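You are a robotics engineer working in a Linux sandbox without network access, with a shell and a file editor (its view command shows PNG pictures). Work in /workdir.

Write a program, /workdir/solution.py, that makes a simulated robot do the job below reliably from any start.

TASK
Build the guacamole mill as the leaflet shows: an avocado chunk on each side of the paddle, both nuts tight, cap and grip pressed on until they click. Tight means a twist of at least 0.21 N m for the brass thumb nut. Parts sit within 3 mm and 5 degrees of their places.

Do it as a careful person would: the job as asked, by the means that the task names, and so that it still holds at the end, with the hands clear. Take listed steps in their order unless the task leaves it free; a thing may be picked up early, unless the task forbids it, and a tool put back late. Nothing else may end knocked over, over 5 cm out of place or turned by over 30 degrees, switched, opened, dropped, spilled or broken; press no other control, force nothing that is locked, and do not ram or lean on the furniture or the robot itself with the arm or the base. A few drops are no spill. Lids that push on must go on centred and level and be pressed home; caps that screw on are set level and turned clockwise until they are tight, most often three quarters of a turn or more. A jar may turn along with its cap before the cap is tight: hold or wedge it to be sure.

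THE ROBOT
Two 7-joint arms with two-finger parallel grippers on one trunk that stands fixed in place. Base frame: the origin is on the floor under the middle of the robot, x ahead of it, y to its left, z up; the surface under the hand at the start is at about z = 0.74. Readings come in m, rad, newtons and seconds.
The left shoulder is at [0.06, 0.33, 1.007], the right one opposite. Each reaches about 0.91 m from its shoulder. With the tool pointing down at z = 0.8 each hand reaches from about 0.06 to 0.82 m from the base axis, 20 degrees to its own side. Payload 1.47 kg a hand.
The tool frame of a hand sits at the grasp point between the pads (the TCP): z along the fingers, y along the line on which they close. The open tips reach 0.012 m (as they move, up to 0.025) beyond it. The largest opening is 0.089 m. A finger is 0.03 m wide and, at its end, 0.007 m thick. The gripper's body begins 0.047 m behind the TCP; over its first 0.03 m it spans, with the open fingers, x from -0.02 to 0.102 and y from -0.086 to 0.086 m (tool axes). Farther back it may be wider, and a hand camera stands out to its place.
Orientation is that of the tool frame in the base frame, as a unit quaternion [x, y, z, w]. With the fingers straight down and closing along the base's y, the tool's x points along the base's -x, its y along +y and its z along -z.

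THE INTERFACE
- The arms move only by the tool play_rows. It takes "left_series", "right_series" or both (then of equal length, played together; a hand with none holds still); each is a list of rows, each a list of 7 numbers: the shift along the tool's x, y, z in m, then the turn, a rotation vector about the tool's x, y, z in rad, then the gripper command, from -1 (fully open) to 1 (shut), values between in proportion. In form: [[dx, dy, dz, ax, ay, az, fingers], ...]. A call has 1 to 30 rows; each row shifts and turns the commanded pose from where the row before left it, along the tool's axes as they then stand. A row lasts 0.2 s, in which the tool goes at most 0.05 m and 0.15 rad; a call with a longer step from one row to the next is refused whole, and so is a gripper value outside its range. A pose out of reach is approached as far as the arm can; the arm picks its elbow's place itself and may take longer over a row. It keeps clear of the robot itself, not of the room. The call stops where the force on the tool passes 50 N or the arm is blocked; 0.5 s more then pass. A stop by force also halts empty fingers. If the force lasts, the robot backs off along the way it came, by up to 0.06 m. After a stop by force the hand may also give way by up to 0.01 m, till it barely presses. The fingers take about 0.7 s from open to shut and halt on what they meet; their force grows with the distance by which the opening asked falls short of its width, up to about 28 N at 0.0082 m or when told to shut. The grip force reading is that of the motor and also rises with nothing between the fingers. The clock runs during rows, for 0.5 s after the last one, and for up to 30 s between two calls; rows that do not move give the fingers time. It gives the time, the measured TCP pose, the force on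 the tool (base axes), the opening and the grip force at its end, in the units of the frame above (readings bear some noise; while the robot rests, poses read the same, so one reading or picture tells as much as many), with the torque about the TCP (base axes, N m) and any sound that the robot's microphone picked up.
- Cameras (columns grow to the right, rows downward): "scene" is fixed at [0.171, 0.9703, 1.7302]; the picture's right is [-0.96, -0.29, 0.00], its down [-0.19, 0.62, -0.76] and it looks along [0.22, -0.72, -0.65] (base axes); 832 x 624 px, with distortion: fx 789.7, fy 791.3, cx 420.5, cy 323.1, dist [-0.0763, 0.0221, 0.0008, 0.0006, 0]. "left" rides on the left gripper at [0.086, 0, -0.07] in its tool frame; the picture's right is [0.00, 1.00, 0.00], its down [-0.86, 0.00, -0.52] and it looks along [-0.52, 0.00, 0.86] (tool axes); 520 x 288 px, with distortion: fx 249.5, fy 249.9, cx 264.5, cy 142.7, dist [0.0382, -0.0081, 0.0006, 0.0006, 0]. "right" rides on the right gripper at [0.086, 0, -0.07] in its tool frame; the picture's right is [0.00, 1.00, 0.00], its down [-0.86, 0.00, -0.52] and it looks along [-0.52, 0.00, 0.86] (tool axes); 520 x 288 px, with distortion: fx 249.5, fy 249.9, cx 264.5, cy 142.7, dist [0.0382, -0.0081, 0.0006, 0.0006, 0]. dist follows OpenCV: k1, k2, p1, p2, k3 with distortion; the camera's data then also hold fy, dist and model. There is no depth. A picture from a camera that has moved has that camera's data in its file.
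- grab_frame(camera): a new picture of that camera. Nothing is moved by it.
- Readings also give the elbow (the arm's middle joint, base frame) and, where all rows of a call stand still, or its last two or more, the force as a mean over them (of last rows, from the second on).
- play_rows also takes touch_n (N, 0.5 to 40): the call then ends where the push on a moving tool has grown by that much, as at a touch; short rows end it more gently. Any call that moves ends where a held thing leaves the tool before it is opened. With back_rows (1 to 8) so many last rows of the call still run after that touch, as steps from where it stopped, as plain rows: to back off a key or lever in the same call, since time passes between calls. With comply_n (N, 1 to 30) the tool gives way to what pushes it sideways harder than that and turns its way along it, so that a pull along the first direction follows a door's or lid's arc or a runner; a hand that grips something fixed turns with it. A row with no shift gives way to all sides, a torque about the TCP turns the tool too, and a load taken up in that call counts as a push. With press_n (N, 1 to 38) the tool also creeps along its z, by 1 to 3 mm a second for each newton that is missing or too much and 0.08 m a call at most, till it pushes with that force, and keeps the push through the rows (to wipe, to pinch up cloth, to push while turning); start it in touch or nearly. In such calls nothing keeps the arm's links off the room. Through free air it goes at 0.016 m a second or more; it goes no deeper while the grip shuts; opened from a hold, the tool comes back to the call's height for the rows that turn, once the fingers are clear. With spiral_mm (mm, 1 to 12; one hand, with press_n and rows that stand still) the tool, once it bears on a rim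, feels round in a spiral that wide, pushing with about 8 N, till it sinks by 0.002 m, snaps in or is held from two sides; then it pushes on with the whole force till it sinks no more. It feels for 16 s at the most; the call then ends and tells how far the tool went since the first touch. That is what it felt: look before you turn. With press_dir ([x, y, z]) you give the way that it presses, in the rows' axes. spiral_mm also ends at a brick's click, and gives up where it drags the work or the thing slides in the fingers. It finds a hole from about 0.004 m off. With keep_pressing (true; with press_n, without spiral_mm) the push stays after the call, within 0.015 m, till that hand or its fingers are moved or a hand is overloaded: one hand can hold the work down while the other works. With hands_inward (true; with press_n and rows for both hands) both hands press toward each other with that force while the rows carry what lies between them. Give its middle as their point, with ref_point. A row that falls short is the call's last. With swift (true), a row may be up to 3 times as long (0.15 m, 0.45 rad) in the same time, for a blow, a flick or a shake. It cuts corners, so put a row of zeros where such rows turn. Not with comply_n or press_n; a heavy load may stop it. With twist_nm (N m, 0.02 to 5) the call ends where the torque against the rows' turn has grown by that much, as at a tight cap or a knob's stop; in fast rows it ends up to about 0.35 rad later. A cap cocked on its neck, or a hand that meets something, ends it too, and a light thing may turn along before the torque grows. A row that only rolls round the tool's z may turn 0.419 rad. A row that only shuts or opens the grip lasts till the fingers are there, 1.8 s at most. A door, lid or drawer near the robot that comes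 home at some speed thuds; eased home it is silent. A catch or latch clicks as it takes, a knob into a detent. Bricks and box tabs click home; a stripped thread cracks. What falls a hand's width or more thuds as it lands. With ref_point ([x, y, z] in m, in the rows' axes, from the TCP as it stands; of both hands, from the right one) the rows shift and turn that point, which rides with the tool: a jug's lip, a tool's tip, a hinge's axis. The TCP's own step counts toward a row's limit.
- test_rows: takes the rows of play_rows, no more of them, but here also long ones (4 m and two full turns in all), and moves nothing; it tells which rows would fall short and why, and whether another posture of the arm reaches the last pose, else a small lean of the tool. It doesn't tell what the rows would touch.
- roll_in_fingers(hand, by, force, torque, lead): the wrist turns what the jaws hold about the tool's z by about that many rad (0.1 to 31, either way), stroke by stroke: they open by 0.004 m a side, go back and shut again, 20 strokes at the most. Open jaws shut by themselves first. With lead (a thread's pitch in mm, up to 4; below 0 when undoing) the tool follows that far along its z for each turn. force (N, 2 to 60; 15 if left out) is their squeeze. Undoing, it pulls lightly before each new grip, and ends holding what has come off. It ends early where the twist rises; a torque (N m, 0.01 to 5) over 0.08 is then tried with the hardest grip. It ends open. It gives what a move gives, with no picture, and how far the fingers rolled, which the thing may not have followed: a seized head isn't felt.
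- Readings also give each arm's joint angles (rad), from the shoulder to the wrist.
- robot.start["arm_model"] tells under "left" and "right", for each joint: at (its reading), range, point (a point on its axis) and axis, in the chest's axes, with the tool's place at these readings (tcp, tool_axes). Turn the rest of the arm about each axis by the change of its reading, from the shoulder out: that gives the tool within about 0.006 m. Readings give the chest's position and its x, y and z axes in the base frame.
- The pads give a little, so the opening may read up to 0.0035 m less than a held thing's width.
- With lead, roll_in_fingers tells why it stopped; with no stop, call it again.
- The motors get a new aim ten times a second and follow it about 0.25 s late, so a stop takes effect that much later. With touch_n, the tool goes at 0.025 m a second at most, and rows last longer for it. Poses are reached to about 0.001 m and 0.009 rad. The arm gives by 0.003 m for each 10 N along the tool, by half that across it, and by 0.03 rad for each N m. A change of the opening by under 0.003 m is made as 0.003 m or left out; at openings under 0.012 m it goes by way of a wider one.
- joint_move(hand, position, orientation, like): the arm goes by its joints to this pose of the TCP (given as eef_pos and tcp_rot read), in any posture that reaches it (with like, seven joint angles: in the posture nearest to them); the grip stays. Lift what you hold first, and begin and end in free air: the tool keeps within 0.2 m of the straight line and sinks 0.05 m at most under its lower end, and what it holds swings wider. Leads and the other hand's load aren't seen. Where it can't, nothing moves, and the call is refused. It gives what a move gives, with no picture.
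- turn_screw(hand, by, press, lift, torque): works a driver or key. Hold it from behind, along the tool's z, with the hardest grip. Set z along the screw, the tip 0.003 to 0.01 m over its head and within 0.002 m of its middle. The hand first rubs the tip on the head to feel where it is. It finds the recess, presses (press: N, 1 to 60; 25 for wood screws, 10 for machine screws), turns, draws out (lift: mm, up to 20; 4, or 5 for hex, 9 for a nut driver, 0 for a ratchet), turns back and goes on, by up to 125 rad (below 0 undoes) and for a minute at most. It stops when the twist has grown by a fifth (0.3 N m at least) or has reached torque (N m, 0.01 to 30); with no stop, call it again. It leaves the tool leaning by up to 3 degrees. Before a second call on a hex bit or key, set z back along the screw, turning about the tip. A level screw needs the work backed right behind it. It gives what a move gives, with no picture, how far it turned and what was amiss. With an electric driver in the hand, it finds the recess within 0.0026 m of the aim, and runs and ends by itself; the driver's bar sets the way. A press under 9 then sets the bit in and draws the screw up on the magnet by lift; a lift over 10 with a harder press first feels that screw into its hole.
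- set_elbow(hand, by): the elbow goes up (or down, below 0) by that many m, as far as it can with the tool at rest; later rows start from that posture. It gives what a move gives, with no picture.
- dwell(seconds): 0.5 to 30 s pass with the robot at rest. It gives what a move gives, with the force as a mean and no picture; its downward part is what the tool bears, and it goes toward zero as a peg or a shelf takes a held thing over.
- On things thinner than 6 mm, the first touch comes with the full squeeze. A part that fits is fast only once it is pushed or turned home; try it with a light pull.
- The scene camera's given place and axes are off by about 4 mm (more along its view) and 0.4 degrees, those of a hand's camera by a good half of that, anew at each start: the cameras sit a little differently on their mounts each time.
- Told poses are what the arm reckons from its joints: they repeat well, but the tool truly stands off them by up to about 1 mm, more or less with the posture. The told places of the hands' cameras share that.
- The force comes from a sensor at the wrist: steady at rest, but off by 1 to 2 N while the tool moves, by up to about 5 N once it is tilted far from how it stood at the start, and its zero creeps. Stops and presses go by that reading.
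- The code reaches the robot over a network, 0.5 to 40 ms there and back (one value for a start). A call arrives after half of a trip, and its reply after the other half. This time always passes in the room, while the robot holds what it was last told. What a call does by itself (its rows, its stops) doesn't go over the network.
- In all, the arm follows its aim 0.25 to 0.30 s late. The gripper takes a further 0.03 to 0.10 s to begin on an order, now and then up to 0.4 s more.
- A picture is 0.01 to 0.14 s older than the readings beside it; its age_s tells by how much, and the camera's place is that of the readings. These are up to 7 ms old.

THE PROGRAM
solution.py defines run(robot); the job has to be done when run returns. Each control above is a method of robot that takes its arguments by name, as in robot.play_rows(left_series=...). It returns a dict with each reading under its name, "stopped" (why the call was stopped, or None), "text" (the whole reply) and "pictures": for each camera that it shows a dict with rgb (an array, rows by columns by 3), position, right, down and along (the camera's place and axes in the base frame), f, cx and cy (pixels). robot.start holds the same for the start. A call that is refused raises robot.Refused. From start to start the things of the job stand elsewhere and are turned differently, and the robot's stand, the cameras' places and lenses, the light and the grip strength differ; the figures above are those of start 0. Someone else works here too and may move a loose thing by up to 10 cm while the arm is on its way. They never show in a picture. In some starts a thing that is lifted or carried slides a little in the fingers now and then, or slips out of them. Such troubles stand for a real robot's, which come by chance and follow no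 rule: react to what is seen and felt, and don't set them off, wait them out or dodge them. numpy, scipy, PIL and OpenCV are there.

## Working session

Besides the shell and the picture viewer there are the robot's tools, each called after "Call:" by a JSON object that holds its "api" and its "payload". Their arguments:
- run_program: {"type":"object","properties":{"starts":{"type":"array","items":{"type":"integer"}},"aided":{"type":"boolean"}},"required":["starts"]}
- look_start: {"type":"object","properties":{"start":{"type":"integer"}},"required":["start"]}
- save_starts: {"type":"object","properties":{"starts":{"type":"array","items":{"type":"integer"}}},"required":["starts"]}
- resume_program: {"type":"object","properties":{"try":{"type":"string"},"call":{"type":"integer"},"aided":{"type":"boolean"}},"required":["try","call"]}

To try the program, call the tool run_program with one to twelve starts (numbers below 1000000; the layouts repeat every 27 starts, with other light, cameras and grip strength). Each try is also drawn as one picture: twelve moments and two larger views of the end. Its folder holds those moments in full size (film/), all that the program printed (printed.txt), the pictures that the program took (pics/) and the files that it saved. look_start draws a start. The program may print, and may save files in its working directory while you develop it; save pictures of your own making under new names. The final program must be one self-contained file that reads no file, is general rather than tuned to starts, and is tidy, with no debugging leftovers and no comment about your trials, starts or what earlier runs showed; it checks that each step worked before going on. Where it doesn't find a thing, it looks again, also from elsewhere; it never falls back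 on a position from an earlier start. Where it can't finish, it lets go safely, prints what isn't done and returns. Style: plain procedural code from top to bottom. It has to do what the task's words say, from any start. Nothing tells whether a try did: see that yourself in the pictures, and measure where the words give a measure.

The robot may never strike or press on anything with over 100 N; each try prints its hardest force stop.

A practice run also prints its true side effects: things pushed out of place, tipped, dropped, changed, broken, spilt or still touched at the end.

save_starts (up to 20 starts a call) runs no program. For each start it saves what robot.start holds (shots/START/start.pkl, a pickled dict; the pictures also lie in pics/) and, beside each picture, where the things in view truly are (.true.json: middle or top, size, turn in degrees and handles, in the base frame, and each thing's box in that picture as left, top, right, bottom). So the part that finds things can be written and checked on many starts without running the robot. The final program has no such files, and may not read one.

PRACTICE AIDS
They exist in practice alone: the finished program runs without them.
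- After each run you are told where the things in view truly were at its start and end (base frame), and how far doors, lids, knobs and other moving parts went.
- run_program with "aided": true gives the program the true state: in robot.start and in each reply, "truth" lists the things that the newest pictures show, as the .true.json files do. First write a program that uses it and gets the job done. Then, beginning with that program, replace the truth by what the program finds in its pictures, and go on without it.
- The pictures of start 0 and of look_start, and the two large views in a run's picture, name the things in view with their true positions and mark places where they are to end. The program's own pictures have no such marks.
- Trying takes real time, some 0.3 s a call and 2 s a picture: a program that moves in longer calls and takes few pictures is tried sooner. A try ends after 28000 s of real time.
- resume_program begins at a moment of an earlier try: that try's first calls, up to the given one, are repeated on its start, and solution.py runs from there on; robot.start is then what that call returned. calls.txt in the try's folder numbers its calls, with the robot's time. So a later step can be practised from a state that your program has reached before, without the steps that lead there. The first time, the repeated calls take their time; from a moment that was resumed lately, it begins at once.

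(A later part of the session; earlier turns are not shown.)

Call:
{"api": "run_program", "payload": {"starts": [417,418,419,420,421,422,423,424,425,426,427,428]}}

```text
start 417: the program ran to its end; ended at 1729 s after 804 calls; force stops 0; side effects: none; picture: runs/037_start417/film.png
truly, at the start (base frame, m): mill base middle [0.565, -0.098, 0.852], turned -90.0 degrees; little blue bowl middle [0.59, -0.318, 0.78], turned -90.0 degrees; long spacer middle [0.66, -0.427, 0.789], turned 165.0 degrees; short spacer middle [0.711, -0.508, 0.749], turned 88.0 degrees; long spacer middle [0.452, -0.517, 0.789], turned 103.0 degrees; short spacer middle [0.355, -0.516, 0.782], turned -84.0 degrees; hopper deck middle [0.584, 0.192, 0.767], turned -90.0 degrees; steel hopper middle [0.376, 0.338, 0.782], turned -164.0 degrees; sieve disc middle [0.415, 0.107, 0.761], turned -90.0 degrees; mashing paddle middle [0.481, -0.443, 0.816], turned -90.0 degrees; peeled avocado chunk middle [0.472, -0.298, 0.766], turned -90.0 degrees; peeled avocado chunk middle [0.402, -0.298, 0.766], turned -90.0 degrees; bearing bridge middle [0.445, -0.098, 0.768], turned -90.0 degrees; black crank middle [0.38, -0.029, 0.777], turned -90.0 degrees; brass thumb nut middle [0.609, -0.455, 0.759], turned -3.0 degrees; brass thumb nut middle [0.398, -0.515, 0.759], turned 103.0 degrees
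truly, at the end (base frame, m): mill base middle [0.565, -0.099, 0.852], turned -89.0 degrees; little blue bowl middle [0.566, -0.099, 0.802], turned -8.0 degrees; short spacer middle [0.563, -0.007, 0.891], turned -170.0 degrees; short spacer middle [0.566, -0.19, 0.891], turned -24.0 degrees; hopper deck middle [0.565, -0.1, 0.855], turned -89.0 degrees; steel hopper middle [0.565, -0.101, 0.876], turned 154.0 degrees; sieve disc middle [0.566, -0.101, 0.856], turned -100.0 degrees; mashing paddle middle [0.566, -0.101, 0.914], turned -90.0 degrees; peeled avocado chunk middle [0.538, -0.102, 0.864], turned 90.0 degrees; peeled avocado chunk middle [0.594, -0.101, 0.864], turned -88.0 degrees; bearing bridge middle [0.565, -0.1, 0.928], turned -89.0 degrees; black crank middle [0.566, -0.132, 0.971], turned -89.0 degrees; brass thumb nut middle [0.566, -0.191, 0.942], turned 144.0 degrees; brass thumb nut middle [0.563, -0.007, 0.942], turned 168.0 degrees; brass shaft cap middle [0.566, -0.101, 0.977], turned -102.0 degrees; green crank grip middle [0.566, -0.164, 0.983], turned -71.0 degrees
Setback: the grip does not click.
The mill is built.

start 418: the program ran to its end; ended at 1706 s after 763 calls; force stops 0; side effects: none; picture: runs/037_start418/film.png
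truly, at the start (base frame, m): mill base middle [0.515, 0.0, 0.852], turned -90.0 degrees; little blue bowl middle [0.54, -0.22, 0.78], turned -90.0 degrees; long spacer middle [0.593, -0.327, 0.789], turned -39.0 degrees; short spacer middle [0.483, -0.427, 0.782], turned -166.0 degrees; long spacer middle [0.33, -0.314, 0.789], turned -144.0 degrees; short spacer middle [0.315, -0.254, 0.782], turned 44.0 degrees; hopper deck middle [0.535, 0.29, 0.767], turned -90.0 degrees; steel hopper middle [0.347, 0.415, 0.785], turned -46.0 degrees; sieve disc middle [0.329, 0.206, 0.761], turned -107.0 degrees; mashing paddle middle [0.43, -0.345, 0.816], turned -90.0 degrees; peeled avocado chunk middle [0.422, -0.2, 0.766], turned -90.0 degrees; peeled avocado chunk middle [0.352, -0.2, 0.766], turned -90.0 degrees; bearing bridge middle [0.395, 0.0, 0.768], turned -90.0 degrees; black crank middle [0.33, 0.069, 0.777], turned -90.0 degrees; brass thumb nut middle [0.282, -0.408, 0.753], turned -121.0 degrees; brass thumb nut middle [0.34, -0.402, 0.759], turned 34.0 degrees
truly, at the end (base frame, m): mill base middle [0.515, 0.0, 0.852], turned -90.0 degrees; little blue bowl middle [0.516, -0.001, 0.802], turned -29.0 degrees; short spacer middle [0.515, -0.092, 0.891], turned -114.0 degrees; short spacer middle [0.514, 0.092, 0.891], turned 88.0 degrees; hopper deck middle [0.515, -0.001, 0.855], turned -90.0 degrees; steel hopper middle [0.514, -0.001, 0.876], turned -75.0 degrees; sieve disc middle [0.515, -0.002, 0.856], turned -107.0 degrees; mashing paddle middle [0.515, -0.001, 0.914], turned -89.0 degrees; peeled avocado chunk middle [0.543, -0.001, 0.864], turned -90.0 degrees; peeled avocado chunk middle [0.482, 0.0, 0.864], turned 92.0 degrees; bearing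 bridge middle [0.514, -0.001, 0.928], turned 90.0 degrees; black crank middle [0.515, -0.033, 0.971], turned -89.0 degrees; brass thumb nut middle [0.515, -0.092, 0.942], turned 48.0 degrees; brass thumb nut middle [0.514, 0.092, 0.942], turned 80.0 degrees; brass shaft cap middle [0.515, -0.001, 0.977], turned -74.0 degrees; green crank grip middle [0.515, -0.064, 0.984], turned -119.0 degrees
The chunk stays a little off its place.
Setback: the fingers did not close on the nut as they should.
The mill is built.

start 419: the program ran to its end; ended at 1179 s after 516 calls; force stops 0; side effects: none; picture: runs/037_start419/film.png
truly, at the start (base frame, m): mill base middle [0.515, -0.1, 0.852], turned -90.0 degrees; little blue bowl middle [0.569, -0.298, 0.78], turned -88.0 degrees; long spacer middle [0.611, -0.406, 0.789], turned -79.0 degrees; short spacer middle [0.574, -0.521, 0.782], turned -28.0 degrees; long spacer middle [0.672, -0.449, 0.749], turned 90.0 degrees; short spacer middle [0.399, -0.525, 0.782], turned -21.0 degrees; hopper deck middle [0.535, 0.19, 0.767], turned -90.0 degrees; steel hopper middle [0.34, 0.278, 0.785], turned -106.0 degrees; sieve disc middle [0.31, 0.098, 0.761], turned -26.0 degrees; mashing paddle middle [0.43, -0.445, 0.816], turned -90.0 degrees; peeled avocado chunk middle [0.422, -0.3, 0.766], turned -90.0 degrees; peeled avocado chunk middle [0.352, -0.3, 0.766], turned -90.0 degrees; bearing bridge middle [0.395, -0.1, 0.768], turned -90.0 degrees; black crank middle [0.33, -0.031, 0.777], turned -90.0 degrees; brass thumb nut middle [0.305, -0.445, 0.759], turned -15.0 degrees; brass thumb nut middle [0.481, -0.544, 0.754], turned -175.0 degrees
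truly, at the end (base frame, m): mill base middle [0.515, -0.1, 0.852], turned -90.0 degrees; little blue bowl middle [0.513, -0.1, 0.802], turned 0.0 degrees; short spacer middle [0.574, -0.521, 0.782], turned -28.0 degrees; long spacer middle [0.514, -0.008, 0.811], turned 158.0 degrees; short spacer middle [0.399, -0.525, 0.782], turned -21.0 degrees; hopper deck middle [0.515, -0.099, 0.855], turned -90.0 degrees; steel hopper middle [0.515, -0.1, 0.876], turned -123.0 degrees; sieve disc middle [0.515, -0.101, 0.856], turned -24.0 degrees; mashing paddle middle [0.606, -0.321, 0.759], turned -105.0 degrees; peeled avocado chunk middle [0.422, -0.3, 0.766], turned -90.0 degrees; peeled avocado chunk middle [0.352, -0.3, 0.766], turned -90.0 degrees; bearing bridge middle [0.696, -0.478, 0.747], turned 90.0 degrees; black crank middle [0.33, -0.031, 0.777], turned -90.0 degrees; brass thumb nut middle [0.305, -0.445, 0.759], turned -15.0 degrees; brass thumb nut middle [0.481, -0.544, 0.754], turned -175.0 degrees; brass shaft cap middle [0.328, -0.097, 0.761], turned -176.0 degrees
Setback: the long spacer is no longer where it was.
Setback: the right hand was stopped (right hand): the held thing left the tool; the commanded pose is now the measured one.
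Setback: there is no way to move the paddle aside.
Setback: there is no way to move the paddle aside.
Setback: there is no way to move the paddle aside.
Setback: there is no way to move the paddle aside.
Setback: there is no way to move the paddle aside.
Setback: there is no way to move the paddle aside.
Setback: there is no way to move the paddle aside.
Setback: there is no way to move the paddle aside.
Setback: there is no way to move the paddle aside.
Not done: paddle, chunk, short spacer, bridge, nut, crank, grip, cap.

start 420: the program ran to its end; ended at 722 s after 366 calls; force stops 0; side effects: none; picture: runs/037_start420/film.png
truly, at the start (base frame, m): mill base middle [0.465, 0.05, 0.852], turned -90.0 degrees; little blue bowl middle [0.49, -0.17, 0.78], turned -90.0 degrees; long spacer middle [0.589, -0.201, 0.777], turned -130.0 degrees; short spacer middle [0.479, -0.412, 0.749], turned 170.0 degrees; long spacer middle [0.46, -0.28, 0.789], turned -90.0 degrees; short spacer middle [0.306, -0.373, 0.782], turned -162.0 degrees; hopper deck middle [0.485, 0.34, 0.767], turned -90.0 degrees; steel hopper middle [0.306, 0.425, 0.785], turned -142.0 degrees; sieve disc middle [0.264, 0.244, 0.761], turned 82.0 degrees; mashing paddle middle [0.38, -0.295, 0.816], turned -90.0 degrees; peeled avocado chunk middle [0.372, -0.15, 0.766], turned -90.0 degrees; peeled avocado chunk middle [0.302, -0.15, 0.766], turned -90.0 degrees; bearing bridge middle [0.345, 0.05, 0.768], turned -90.0 degrees; black crank middle [0.28, 0.119, 0.777], turned -90.0 degrees; brass thumb nut middle [0.376, -0.375, 0.759], turned 28.0 degrees; brass thumb nut middle [0.304, -0.21, 0.759], turned -5.0 degrees
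truly, at the end (base frame, m): mill base middle [0.465, 0.05, 0.852], turned -90.0 degrees; little blue bowl middle [0.466, 0.05, 0.802], turned -31.0 degrees; long spacer middle [0.465, 0.141, 0.811], turned -63.0 degrees; short spacer middle [0.479, -0.412, 0.749], turned 170.0 degrees; long spacer middle [0.465, -0.042, 0.811], turned -67.0 degrees; short spacer middle [0.306, -0.373, 0.782], turned -162.0 degrees; hopper deck middle [0.464, 0.05, 0.855], turned 90.0 degrees; steel hopper middle [0.465, 0.049, 0.876], turned 157.0 degrees; sieve disc middle [0.466, 0.049, 0.856], turned 52.0 degrees; mashing paddle middle [0.466, 0.05, 0.914], turned -90.0 degrees; peeled avocado chunk middle [0.372, -0.15, 0.766], turned -90.0 degrees; peeled avocado chunk middle [0.433, 0.049, 0.864], turned 90.0 degrees; bearing bridge middle [0.647, -0.25, 0.747], turned -90.0 degrees; black crank middle [0.28, 0.119, 0.777], turned -90.0 degrees; brass thumb nut middle [0.376, -0.375, 0.759], turned 28.0 degrees; brass thumb nut middle [0.304, -0.21, 0.759], turned -5.0 degrees
The chunk stays a little off its place.
Setback: the right hand was stopped in row 5 (right hand): the arm was blocked (forearm on something outside); the commanded pose is now the measured one.
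Setback: no clear route for the right hand.
Setback: no clear route for the right hand.
Setback: no clear route for the right hand.
Setback: no clear route for the right hand.
Setback: no clear route for the right hand.
Setback: no clear route for the right hand.
Setback: no clear route for the right hand.
Setback: no clear route for the right hand.
Setback: no clear route for the right hand.
Setback: no clear route for the right hand.
Not done: chunk, short spacer, bridge, nut, crank, grip, cap.

start 421: the program ran to its end; ended at 1886 s after 801 calls; force stops 0; side effects: none; picture: runs/037_start421/film.png
truly, at the start (base frame, m): mill base middle [0.565, -0.05, 0.852], turned -90.0 degrees; little blue bowl middle [0.59, -0.27, 0.78], turned -90.0 degrees; long spacer middle [0.682, -0.194, 0.777], turned -6.0 degrees; short spacer middle [0.356, -0.346, 0.782], turned -46.0 degrees; long spacer middle [0.525, -0.369, 0.789], turned 159.0 degrees; short spacer middle [0.514, -0.518, 0.749], turned 177.0 degrees; hopper deck middle [0.585, 0.24, 0.767], turned -90.0 degrees; steel hopper middle [0.415, 0.3, 0.785], turned -90.0 degrees; sieve disc middle [0.415, 0.155, 0.761], turned -90.0 degrees; mashing paddle middle [0.48, -0.395, 0.816], turned -90.0 degrees; peeled avocado chunk middle [0.472, -0.25, 0.766], turned -90.0 degrees; peeled avocado chunk middle [0.402, -0.25, 0.766], turned -90.0 degrees; bearing bridge middle [0.445, -0.05, 0.768], turned -90.0 degrees; black crank middle [0.38, 0.019, 0.777], turned -90.0 degrees; brass thumb nut middle [0.679, -0.434, 0.752], turned -143.0 degrees; brass thumb nut middle [0.372, -0.446, 0.759], turned 138.0 degrees
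truly, at the end (base frame, m): mill base middle [0.563, -0.05, 0.852], turned -89.0 degrees; little blue bowl middle [0.565, -0.05, 0.802], turned -28.0 degrees; short spacer middle [0.565, -0.142, 0.891], turned -20.0 degrees; short spacer middle [0.561, 0.042, 0.891], turned 24.0 degrees; hopper deck middle [0.563, -0.051, 0.855], turned 91.0 degrees; steel hopper middle [0.563, -0.05, 0.876], turned -79.0 degrees; sieve disc middle [0.563, -0.049, 0.856], turned -96.0 degrees; mashing paddle middle [0.563, -0.051, 0.914], turned -89.0 degrees; peeled avocado chunk middle [0.536, -0.051, 0.864], turned 92.0 degrees; peeled avocado chunk middle [0.59, -0.047, 0.864], turned -87.0 degrees; bearing bridge middle [0.563, -0.051, 0.928], turned -89.0 degrees; black crank middle [0.564, -0.084, 0.97], turned -89.0 degrees; brass thumb nut middle [0.565, -0.142, 0.942], turned -99.0 degrees; brass thumb nut middle [0.561, 0.042, 0.942], turned -20.0 degrees; brass shaft cap middle [0.563, -0.053, 0.977], turned -139.0 degrees; green crank grip middle [0.564, -0.116, 0.981], turned -86.0 degrees
The mill is built.

start 422: the program ran to its end; ended at 1618 s after 752 calls; force stops 0; side effects: none; picture: runs/037_start422/film.png
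truly, at the start (base frame, m): mill base middle [0.615, -0.05, 0.852], turned -90.0 degrees; little blue bowl middle [0.658, -0.282, 0.78], turned 7.0 degrees; long spacer middle [0.626, -0.385, 0.789], turned -179.0 degrees; short spacer middle [0.519, -0.516, 0.749], turned 0.0 degrees; long spacer middle [0.439, -0.306, 0.789], turned -129.0 degrees; short spacer middle [0.446, -0.445, 0.782], turned -44.0 degrees; hopper deck middle [0.635, 0.24, 0.767], turned -90.0 degrees; steel hopper middle [0.436, 0.336, 0.785], turned -19.0 degrees; sieve disc middle [0.465, 0.155, 0.761], turned -90.0 degrees; mashing paddle middle [0.53, -0.395, 0.816], turned -90.0 degrees; peeled avocado chunk middle [0.522, -0.25, 0.766], turned -90.0 degrees; peeled avocado chunk middle [0.452, -0.25, 0.766], turned -90.0 degrees; bearing bridge middle [0.495, -0.05, 0.768], turned -90.0 degrees; black crank middle [0.43, 0.019, 0.777], turned -90.0 degrees; brass thumb nut middle [0.685, -0.488, 0.752], turned 67.0 degrees; brass thumb nut middle [0.393, -0.472, 0.759], turned 76.0 degrees
truly, at the end (base frame, m): mill base middle [0.613, -0.049, 0.852], turned -91.0 degrees; little blue bowl middle [0.612, -0.048, 0.802], turned 97.0 degrees; short spacer middle [0.614, 0.044, 0.891], turned 157.0 degrees; long spacer middle [0.614, 0.043, 0.811], turned -94.0 degrees; short spacer middle [0.613, -0.141, 0.891], turned -5.0 degrees; hopper deck middle [0.613, -0.049, 0.855], turned -90.0 degrees; steel hopper middle [0.613, -0.049, 0.876], turned -65.0 degrees; sieve disc middle [0.613, -0.048, 0.856], turned -69.0 degrees; mashing paddle middle [0.613, -0.049, 0.914], turned -90.0 degrees; peeled avocado chunk middle [0.584, -0.047, 0.864], turned 90.0 degrees; peeled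 avocado chunk middle [0.641, -0.048, 0.864], turned -90.0 degrees; bearing bridge middle [0.613, -0.049, 0.928], turned -90.0 degrees; black crank middle [0.614, -0.082, 0.97], turned -89.0 degrees; brass thumb nut middle [0.614, 0.043, 0.942], turned 47.0 degrees; brass thumb nut middle [0.613, -0.141, 0.942], turned -171.0 degrees; brass shaft cap middle [0.613, -0.051, 0.977], turned -142.0 degrees
The chunk stays a little off its place.
The mill is built.

start 423: the program ran to its end; ended at 1569 s after 725 calls; force stops 0; side effects: none; picture: runs/037_start423/film.png
truly, at the start (base frame, m): mill base middle [0.655, -0.1, 0.852], turned -90.0 degrees; little blue bowl middle [0.682, -0.32, 0.78], turned -90.0 degrees; long spacer middle [0.806, -0.417, 0.749], turned 90.0 degrees; short spacer middle [0.595, -0.565, 0.749], turned -175.0 degrees; long spacer middle [0.804, -0.449, 0.749], turned -96.0 degrees; short spacer middle [0.74, -0.529, 0.782], turned -84.0 degrees; hopper deck middle [0.674, 0.19, 0.767], turned -90.0 degrees; steel hopper middle [0.522, 0.269, 0.785], turned 3.0 degrees; sieve disc middle [0.504, 0.104, 0.761], turned -90.0 degrees; mashing paddle middle [0.573, -0.446, 0.816], turned -90.0 degrees; peeled avocado chunk middle [0.563, -0.301, 0.766], turned -90.0 degrees; peeled avocado chunk middle [0.493, -0.301, 0.766], turned -90.0 degrees; bearing bridge middle [0.535, -0.101, 0.768], turned -90.0 degrees; black crank middle [0.47, -0.032, 0.777], turned -90.0 degrees; brass thumb nut middle [0.498, -0.42, 0.759], turned 90.0 degrees; brass thumb nut middle [0.482, -0.51, 0.759], turned 149.0 degrees
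truly, at the end (base frame, m): mill base middle [0.654, -0.099, 0.852], turned -89.0 degrees; little blue bowl middle [0.652, -0.098, 0.802], turned -102.0 degrees; long spacer middle [0.652, -0.007, 0.811], turned -48.0 degrees; short spacer middle [0.651, -0.008, 0.891], turned -34.0 degrees; hopper deck middle [0.653, -0.099, 0.855], turned 92.0 degrees; steel hopper middle [0.653, -0.099, 0.876], turned -70.0 degrees; sieve disc middle [0.653, -0.099, 0.856], turned -118.0 degrees; mashing paddle middle [0.653, -0.099, 0.914], turned -89.0 degrees; peeled avocado chunk middle [0.625, -0.1, 0.864], turned 93.0 degrees; bearing bridge middle [0.653, -0.099, 0.928], turned -88.0 degrees; black crank middle [0.653, -0.131, 0.971], turned -89.0 degrees; brass thumb nut middle [0.651, -0.007, 0.942], turned 150.0 degrees; brass thumb nut middle [0.656, -0.191, 0.942], turned -152.0 degrees; brass shaft cap middle [0.652, -0.1, 0.977], turned 83.0 degrees; green crank grip middle [0.653, -0.163, 0.983], turned -100.0 degrees
Setback: there is no room to set the long spacer down as it is held.
The mill is built.

start 424: the program ran to its end; ended at 1664 s after 719 calls; force stops 0; side effects: none; picture: runs/037_start424/film.png
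truly, at the start (base frame, m): mill base middle [0.565, -0.1, 0.852], turned -90.0 degrees; little blue bowl middle [0.59, -0.32, 0.78], turned -90.0 degrees; long spacer middle [0.631, -0.418, 0.789], turned -170.0 degrees; short spacer middle [0.428, -0.411, 0.782], turned 72.0 degrees; long spacer middle [0.584, -0.527, 0.789], turned -116.0 degrees; short spacer middle [0.558, -0.466, 0.782], turned -6.0 degrees; hopper deck middle [0.585, 0.19, 0.767], turned -90.0 degrees; steel hopper middle [0.413, 0.274, 0.785], turned -98.0 degrees; sieve disc middle [0.368, 0.096, 0.761], turned 141.0 degrees; mashing paddle middle [0.48, -0.445, 0.816], turned -90.0 degrees; peeled avocado chunk middle [0.471, -0.3, 0.766], turned -90.0 degrees; peeled avocado chunk middle [0.401, -0.3, 0.766], turned -90.0 degrees; bearing bridge middle [0.445, -0.1, 0.768], turned -90.0 degrees; black crank middle [0.38, -0.031, 0.777], turned -90.0 degrees; brass thumb nut middle [0.407, -0.503, 0.759], turned -160.0 degrees; brass thumb nut middle [0.366, -0.452, 0.759], turned 5.0 degrees
truly, at the end (base frame, m): mill base middle [0.565, -0.1, 0.852], turned -89.0 degrees; short spacer middle [0.563, -0.008, 0.891], turned 100.0 degrees; long spacer middle [0.563, -0.008, 0.811], turned -67.0 degrees; short spacer middle [0.566, -0.192, 0.891], turned 24.0 degrees; hopper deck middle [0.564, -0.101, 0.855], turned -88.0 degrees; steel hopper middle [0.564, -0.102, 0.876], turned -127.0 degrees; mashing paddle middle [0.565, -0.101, 0.914], turned -89.0 degrees; peeled avocado chunk middle [0.538, -0.102, 0.864], turned 92.0 degrees; bearing bridge middle [0.564, -0.101, 0.928], turned -88.0 degrees; black crank middle [0.566, -0.133, 0.971], turned -88.0 degrees; brass thumb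 nut middle [0.566, -0.192, 0.942], turned -11.0 degrees; brass thumb nut middle [0.563, -0.008, 0.942], turned -165.0 degrees; brass shaft cap middle [0.565, -0.102, 0.977], turned 159.0 degrees; green crank grip middle [0.567, -0.164, 0.983], turned 151.0 degrees
The mill is built.

start 425: the program ran to its end; ended at 2012 s after 891 calls; force stops 0; side effects: none; picture: runs/037_start425/film.png
truly, at the start (base frame, m): mill base middle [0.515, -0.1, 0.852], turned -90.0 degrees; little blue bowl middle [0.54, -0.32, 0.78], turned -90.0 degrees; long spacer middle [0.669, -0.352, 0.777], turned -178.0 degrees; short spacer middle [0.591, -0.573, 0.749], turned -7.0 degrees; long spacer middle [0.381, -0.371, 0.789], turned 153.0 degrees; short spacer middle [0.549, -0.561, 0.75], turned 167.0 degrees; hopper deck middle [0.535, 0.19, 0.767], turned -90.0 degrees; steel hopper middle [0.348, 0.318, 0.785], turned 147.0 degrees; sieve disc middle [0.334, 0.135, 0.761], turned 75.0 degrees; mashing paddle middle [0.43, -0.445, 0.816], turned -90.0 degrees; peeled avocado chunk middle [0.421, -0.3, 0.766], turned -90.0 degrees; peeled avocado chunk middle [0.351, -0.3, 0.766], turned -90.0 degrees; bearing bridge middle [0.395, -0.1, 0.768], turned -90.0 degrees; black crank middle [0.33, -0.031, 0.777], turned -90.0 degrees; brass thumb nut middle [0.281, -0.337, 0.752], turned -125.0 degrees; brass shaft cap middle [0.27, -0.141, 0.749], turned -95.0 degrees
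truly, at the end (base frame, m): mill base middle [0.515, -0.1, 0.852], turned -90.0 degrees; little blue bowl middle [0.514, -0.098, 0.802], turned 17.0 degrees; short spacer middle [0.515, -0.007, 0.891], turned 143.0 degrees; short spacer middle [0.516, -0.192, 0.891], turned -172.0 degrees; hopper deck middle [0.515, -0.099, 0.855], turned -90.0 degrees; steel hopper middle [0.515, -0.099, 0.876], turned 132.0 degrees; sieve disc middle [0.515, -0.098, 0.856], turned 69.0 degrees; mashing paddle middle [0.515, -0.099, 0.914], turned -89.0 degrees; peeled avocado chunk middle [0.488, -0.098, 0.864], turned 91.0 degrees; bearing bridge middle [0.515, -0.099, 0.928], turned -90.0 degrees; black crank middle [0.516, -0.132, 0.97], turned -89.0 degrees; brass thumb nut middle [0.515, -0.192, 0.942], turned 177.0 degrees; brass thumb nut middle [0.515, -0.008, 0.942], turned -173.0 degrees; brass shaft cap middle [0.515, -0.101, 0.977], turned 67.0 degrees; green crank grip middle [0.517, -0.164, 0.982], turned -58.0 degrees
Setback: the left hand was stopped in row 4 (left hand): the held thing left the tool; the commanded pose is now the measured one.
Setback: the left hand was stopped in row 4 (left hand): the held thing left the tool; the commanded pose is now the measured one.
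Setback: the left hand was stopped in row 2 (left hand): the held thing left the tool; the commanded pose is now the measured one.
The mill is built.

start 426: the program ran to its end; ended at 1388 s after 623 calls; force stops 0; side effects: none; picture: runs/037_start426/film.png
truly, at the start (base frame, m): mill base middle [0.515, 0.0, 0.852], turned -90.0 degrees; little blue bowl middle [0.568, -0.208, 0.78], turned -19.0 degrees; long spacer middle [0.551, -0.309, 0.789], turned -85.0 degrees; short spacer middle [0.393, -0.349, 0.782], turned 68.0 degrees; long spacer middle [0.459, -0.248, 0.789], turned 15.0 degrees; short spacer middle [0.28, -0.267, 0.77], turned -63.0 degrees; hopper deck middle [0.535, 0.29, 0.767], turned -90.0 degrees; steel hopper middle [0.367, 0.414, 0.785], turned -88.0 degrees; sieve disc middle [0.365, 0.205, 0.761], turned -90.0 degrees; mashing paddle middle [0.43, -0.345, 0.816], turned -90.0 degrees; peeled avocado chunk middle [0.422, -0.2, 0.766], turned -90.0 degrees; peeled avocado chunk middle [0.352, -0.2, 0.766], turned -90.0 degrees; bearing bridge middle [0.395, 0.0, 0.768], turned -90.0 degrees; black crank middle [0.33, 0.069, 0.777], turned -90.0 degrees; brass thumb nut middle [0.474, -0.395, 0.759], turned 83.0 degrees; brass thumb nut middle [0.36, -0.401, 0.759], turned -37.0 degrees
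truly, at the end (base frame, m): mill base middle [0.516, 0.0, 0.852], turned -90.0 degrees; little blue bowl middle [0.514, 0.001, 0.802], turned 69.0 degrees; short spacer middle [0.393, -0.349, 0.782], turned 68.0 degrees; short spacer middle [0.28, -0.267, 0.77], turned -63.0 degrees; hopper deck middle [0.516, 0.001, 0.855], turned 90.0 degrees; steel hopper middle [0.516, 0.001, 0.876], turned -105.0 degrees; sieve disc middle [0.516, 0.002, 0.856], turned -77.0 degrees; mashing paddle middle [0.554, -0.211, 0.76], turned 44.0 degrees; peeled avocado chunk middle [0.422, -0.2, 0.766], turned -90.0 degrees; peeled avocado chunk middle [0.352, -0.2, 0.766], turned -90.0 degrees; bearing bridge middle [0.694, -0.398, 0.747], turned 90.0 degrees; black crank middle [0.33, 0.069, 0.777], turned -90.0 degrees; brass shaft cap middle [0.328, -0.025, 0.761], turned 13.0 degrees; green crank grip middle [0.275, -0.023, 0.757], turned 156.0 degrees
Setback: the deck does not sit in the fingers as it should.
Setback: the deck does not go into its place.
Setback: the left hand was stopped in row 4 (left hand): the held thing left the tool; the commanded pose is now the measured one.
Setback: the left hand was stopped in row 4 (left hand): the held thing left the tool; the commanded pose is now the measured one.
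Setback: the fingers did not close on the sieve as they should.
Setback: the right hand was stopped (right hand): the held thing left the tool; the commanded pose is now the measured one.
Setback: there is no way to move the paddle aside.
Setback: there is no way to move the paddle aside.
Setback: the paddle does not go into its place.
Setback: there is no way to move the paddle aside.
Setback: there is no way to move the paddle aside.
Setback: there is no way to move the paddle aside.
Setback: there is no way to move the paddle aside.
Setback: there is no way to move the paddle aside.
Setback: there is no way to move the paddle aside.
Not done: paddle, chunk, short spacer, bridge, nut, crank, grip, cap.

start 427: the program ran to its end; ended at 1766 s after 813 calls; force stops 0; side effects: none; picture: runs/037_start427/film.png
truly, at the start (base frame, m): mill base middle [0.565, -0.15, 0.852], turned -90.0 degrees; little blue bowl middle [0.59, -0.37, 0.78], turned -90.0 degrees; long spacer middle [0.712, -0.427, 0.777], turned -77.0 degrees; short spacer middle [0.482, -0.619, 0.749], turned 180.0 degrees; long spacer middle [0.659, -0.624, 0.749], turned 5.0 degrees; short spacer middle [0.523, -0.562, 0.782], turned 138.0 degrees; hopper deck middle [0.585, 0.14, 0.767], turned -90.0 degrees; steel hopper middle [0.416, 0.267, 0.785], turned 99.0 degrees; sieve disc middle [0.386, 0.08, 0.761], turned 128.0 degrees; mashing paddle middle [0.48, -0.495, 0.816], turned -90.0 degrees; peeled avocado chunk middle [0.472, -0.35, 0.766], turned -90.0 degrees; peeled avocado chunk middle [0.402, -0.35, 0.766], turned -90.0 degrees; bearing bridge middle [0.445, -0.15, 0.768], turned -90.0 degrees; black crank middle [0.38, -0.081, 0.777], turned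 -90.0 degrees; brass thumb nut middle [0.436, -0.554, 0.759], turned -85.0 degrees; brass thumb nut middle [0.382, -0.452, 0.759], turned 11.0 degrees
truly, at the end (base frame, m): mill base middle [0.565, -0.15, 0.852], turned -89.0 degrees; little blue bowl middle [0.564, -0.149, 0.802], turned 16.0 degrees; short spacer middle [0.566, -0.242, 0.891], turned -81.0 degrees; short spacer middle [0.564, -0.058, 0.891], turned -141.0 degrees; hopper deck middle [0.565, -0.151, 0.855], turned -89.0 degrees; steel hopper middle [0.565, -0.152, 0.876], turned 53.0 degrees; sieve disc middle [0.566, -0.152, 0.856], turned 98.0 degrees; mashing paddle middle [0.566, -0.152, 0.914], turned -90.0 degrees; peeled avocado chunk middle [0.539, -0.153, 0.864], turned 92.0 degrees; peeled avocado chunk middle [0.596, -0.152, 0.864], turned -90.0 degrees; bearing bridge middle [0.565, -0.151, 0.928], turned -89.0 degrees; black crank middle [0.566, -0.183, 0.971], turned -89.0 degrees; brass thumb nut middle [0.566, -0.242, 0.942], turned 66.0 degrees; brass thumb nut middle [0.564, -0.058, 0.942], turned 101.0 degrees; brass shaft cap middle [0.566, -0.151, 0.977], turned -169.0 degrees; green crank grip middle [0.566, -0.215, 0.984], turned 17.0 degrees
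Setback: the right hand was short of its goal.
The mill is built.

start 428: the program ran to its end; ended at 1474 s after 677 calls; force stops 0; side effects: none; picture: runs/037_start428/film.png
truly, at the start (base frame, m): mill base middle [0.563, -0.141, 0.852], turned -89.0 degrees; little blue bowl middle [0.593, -0.36, 0.78], turned -89.0 degrees; long spacer middle [0.713, -0.424, 0.777], turned -31.0 degrees; short spacer middle [0.449, -0.506, 0.782], turned -66.0 degrees; long spacer middle [0.437, -0.458, 0.789], turned 85.0 degrees; short spacer middle [0.364, -0.542, 0.782], turned 37.0 degrees; hopper deck middle [0.577, 0.15, 0.767], turned -89.0 degrees; steel hopper middle [0.405, 0.206, 0.785], turned -89.0 degrees; sieve disc middle [0.375, 0.047, 0.761], turned -75.0 degrees; mashing paddle middle [0.485, -0.488, 0.816], turned -89.0 degrees; peeled avocado chunk middle [0.474, -0.343, 0.766], turned -89.0 degrees; peeled avocado chunk middle [0.404, -0.344, 0.766], turned -89.0 degrees; bearing bridge middle [0.443, -0.143, 0.768], turned -89.0 degrees; black crank middle [0.377, -0.076, 0.777], turned -89.0 degrees; brass thumb nut middle [0.425, -0.571, 0.759], turned -103.0 degrees; brass thumb nut middle [0.538, -0.519, 0.759], turned 80.0 degrees
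truly, at the end (base frame, m): mill base middle [0.562, -0.141, 0.852], turned -89.0 degrees; little blue bowl middle [0.561, -0.14, 0.802], turned 17.0 degrees; short spacer middle [0.56, -0.049, 0.891], turned 9.0 degrees; short spacer middle [0.564, -0.232, 0.891], turned 94.0 degrees; hopper deck middle [0.562, -0.141, 0.855], turned 91.0 degrees; steel hopper middle [0.563, -0.142, 0.876], turned -119.0 degrees; sieve disc middle [0.563, -0.142, 0.856], turned -75.0 degrees; mashing paddle middle [0.563, -0.142, 0.914], turned -89.0 degrees; peeled avocado chunk middle [0.593, -0.14, 0.864], turned -89.0 degrees; peeled avocado chunk middle [0.537, -0.142, 0.864], turned 92.0 degrees; bearing bridge middle [0.562, -0.141, 0.928], turned -89.0 degrees; black crank middle [0.563, -0.174, 0.971], turned -89.0 degrees; brass thumb nut middle [0.565, -0.233, 0.942], turned -8.0 degrees; brass thumb nut middle [0.56, -0.049, 0.942], turned 169.0 degrees; brass shaft cap middle [0.563, -0.142, 0.977], turned 113.0 degrees; green crank grip middle [0.564, -0.205, 0.983], turned -111.0 degrees
The mill is built.
```

```bash
cd /workdir; ls runs | tail -15; wc -l dev/*.py; md5sum solution.py
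```

```text
037_start422
037_start423
037_start424
037_start425
037_start426
037_start427
037_start428
dry0_start18
dry0_start22
dry0_start5
dry1_start22
dry1_start26
dry1_start5
dry5_start5
dry6_start5
   100 dev/10_head.py
   123 dev/20_camera.py
   159 dev/30_arms.py
   124 dev/40_parts.py
   366 dev/50_seeing.py
   234 dev/60_routes.py
   141 dev/62_survey.py
   123 dev/64_grips.py
   148 dev/66_seats.py
   633 dev/70_steps.py
   165 dev/75_job.py
     8 dev/addbat.py
    29 dev/bench.py
    48 dev/dbg.py
   123 dev/dry.py
    15 dev/e1.py
    52 dev/e2.py
    16 dev/e3.py
    18 dev/e4.py
    32 dev/e5.py
    80 dev/fingers.py
    16 dev/geo.py
    40 dev/kin.py
    43 dev/lib0.py
    27 dev/lib1.py
    11 dev/mont.py
    12 dev/moved.py
    42 dev/plantest.py
     2 dev/sub.py
    29 dev/t1.py
    21 dev/t2.py
    21 dev/t3.py
   125 dev/tool.py
    60 dev/x_drop.py
    10 dev/x_survey.py
    10 dev/z.py
  3206 total
4f5ea41e86df85dec6f0efc21a7dac2d  solution.py
```

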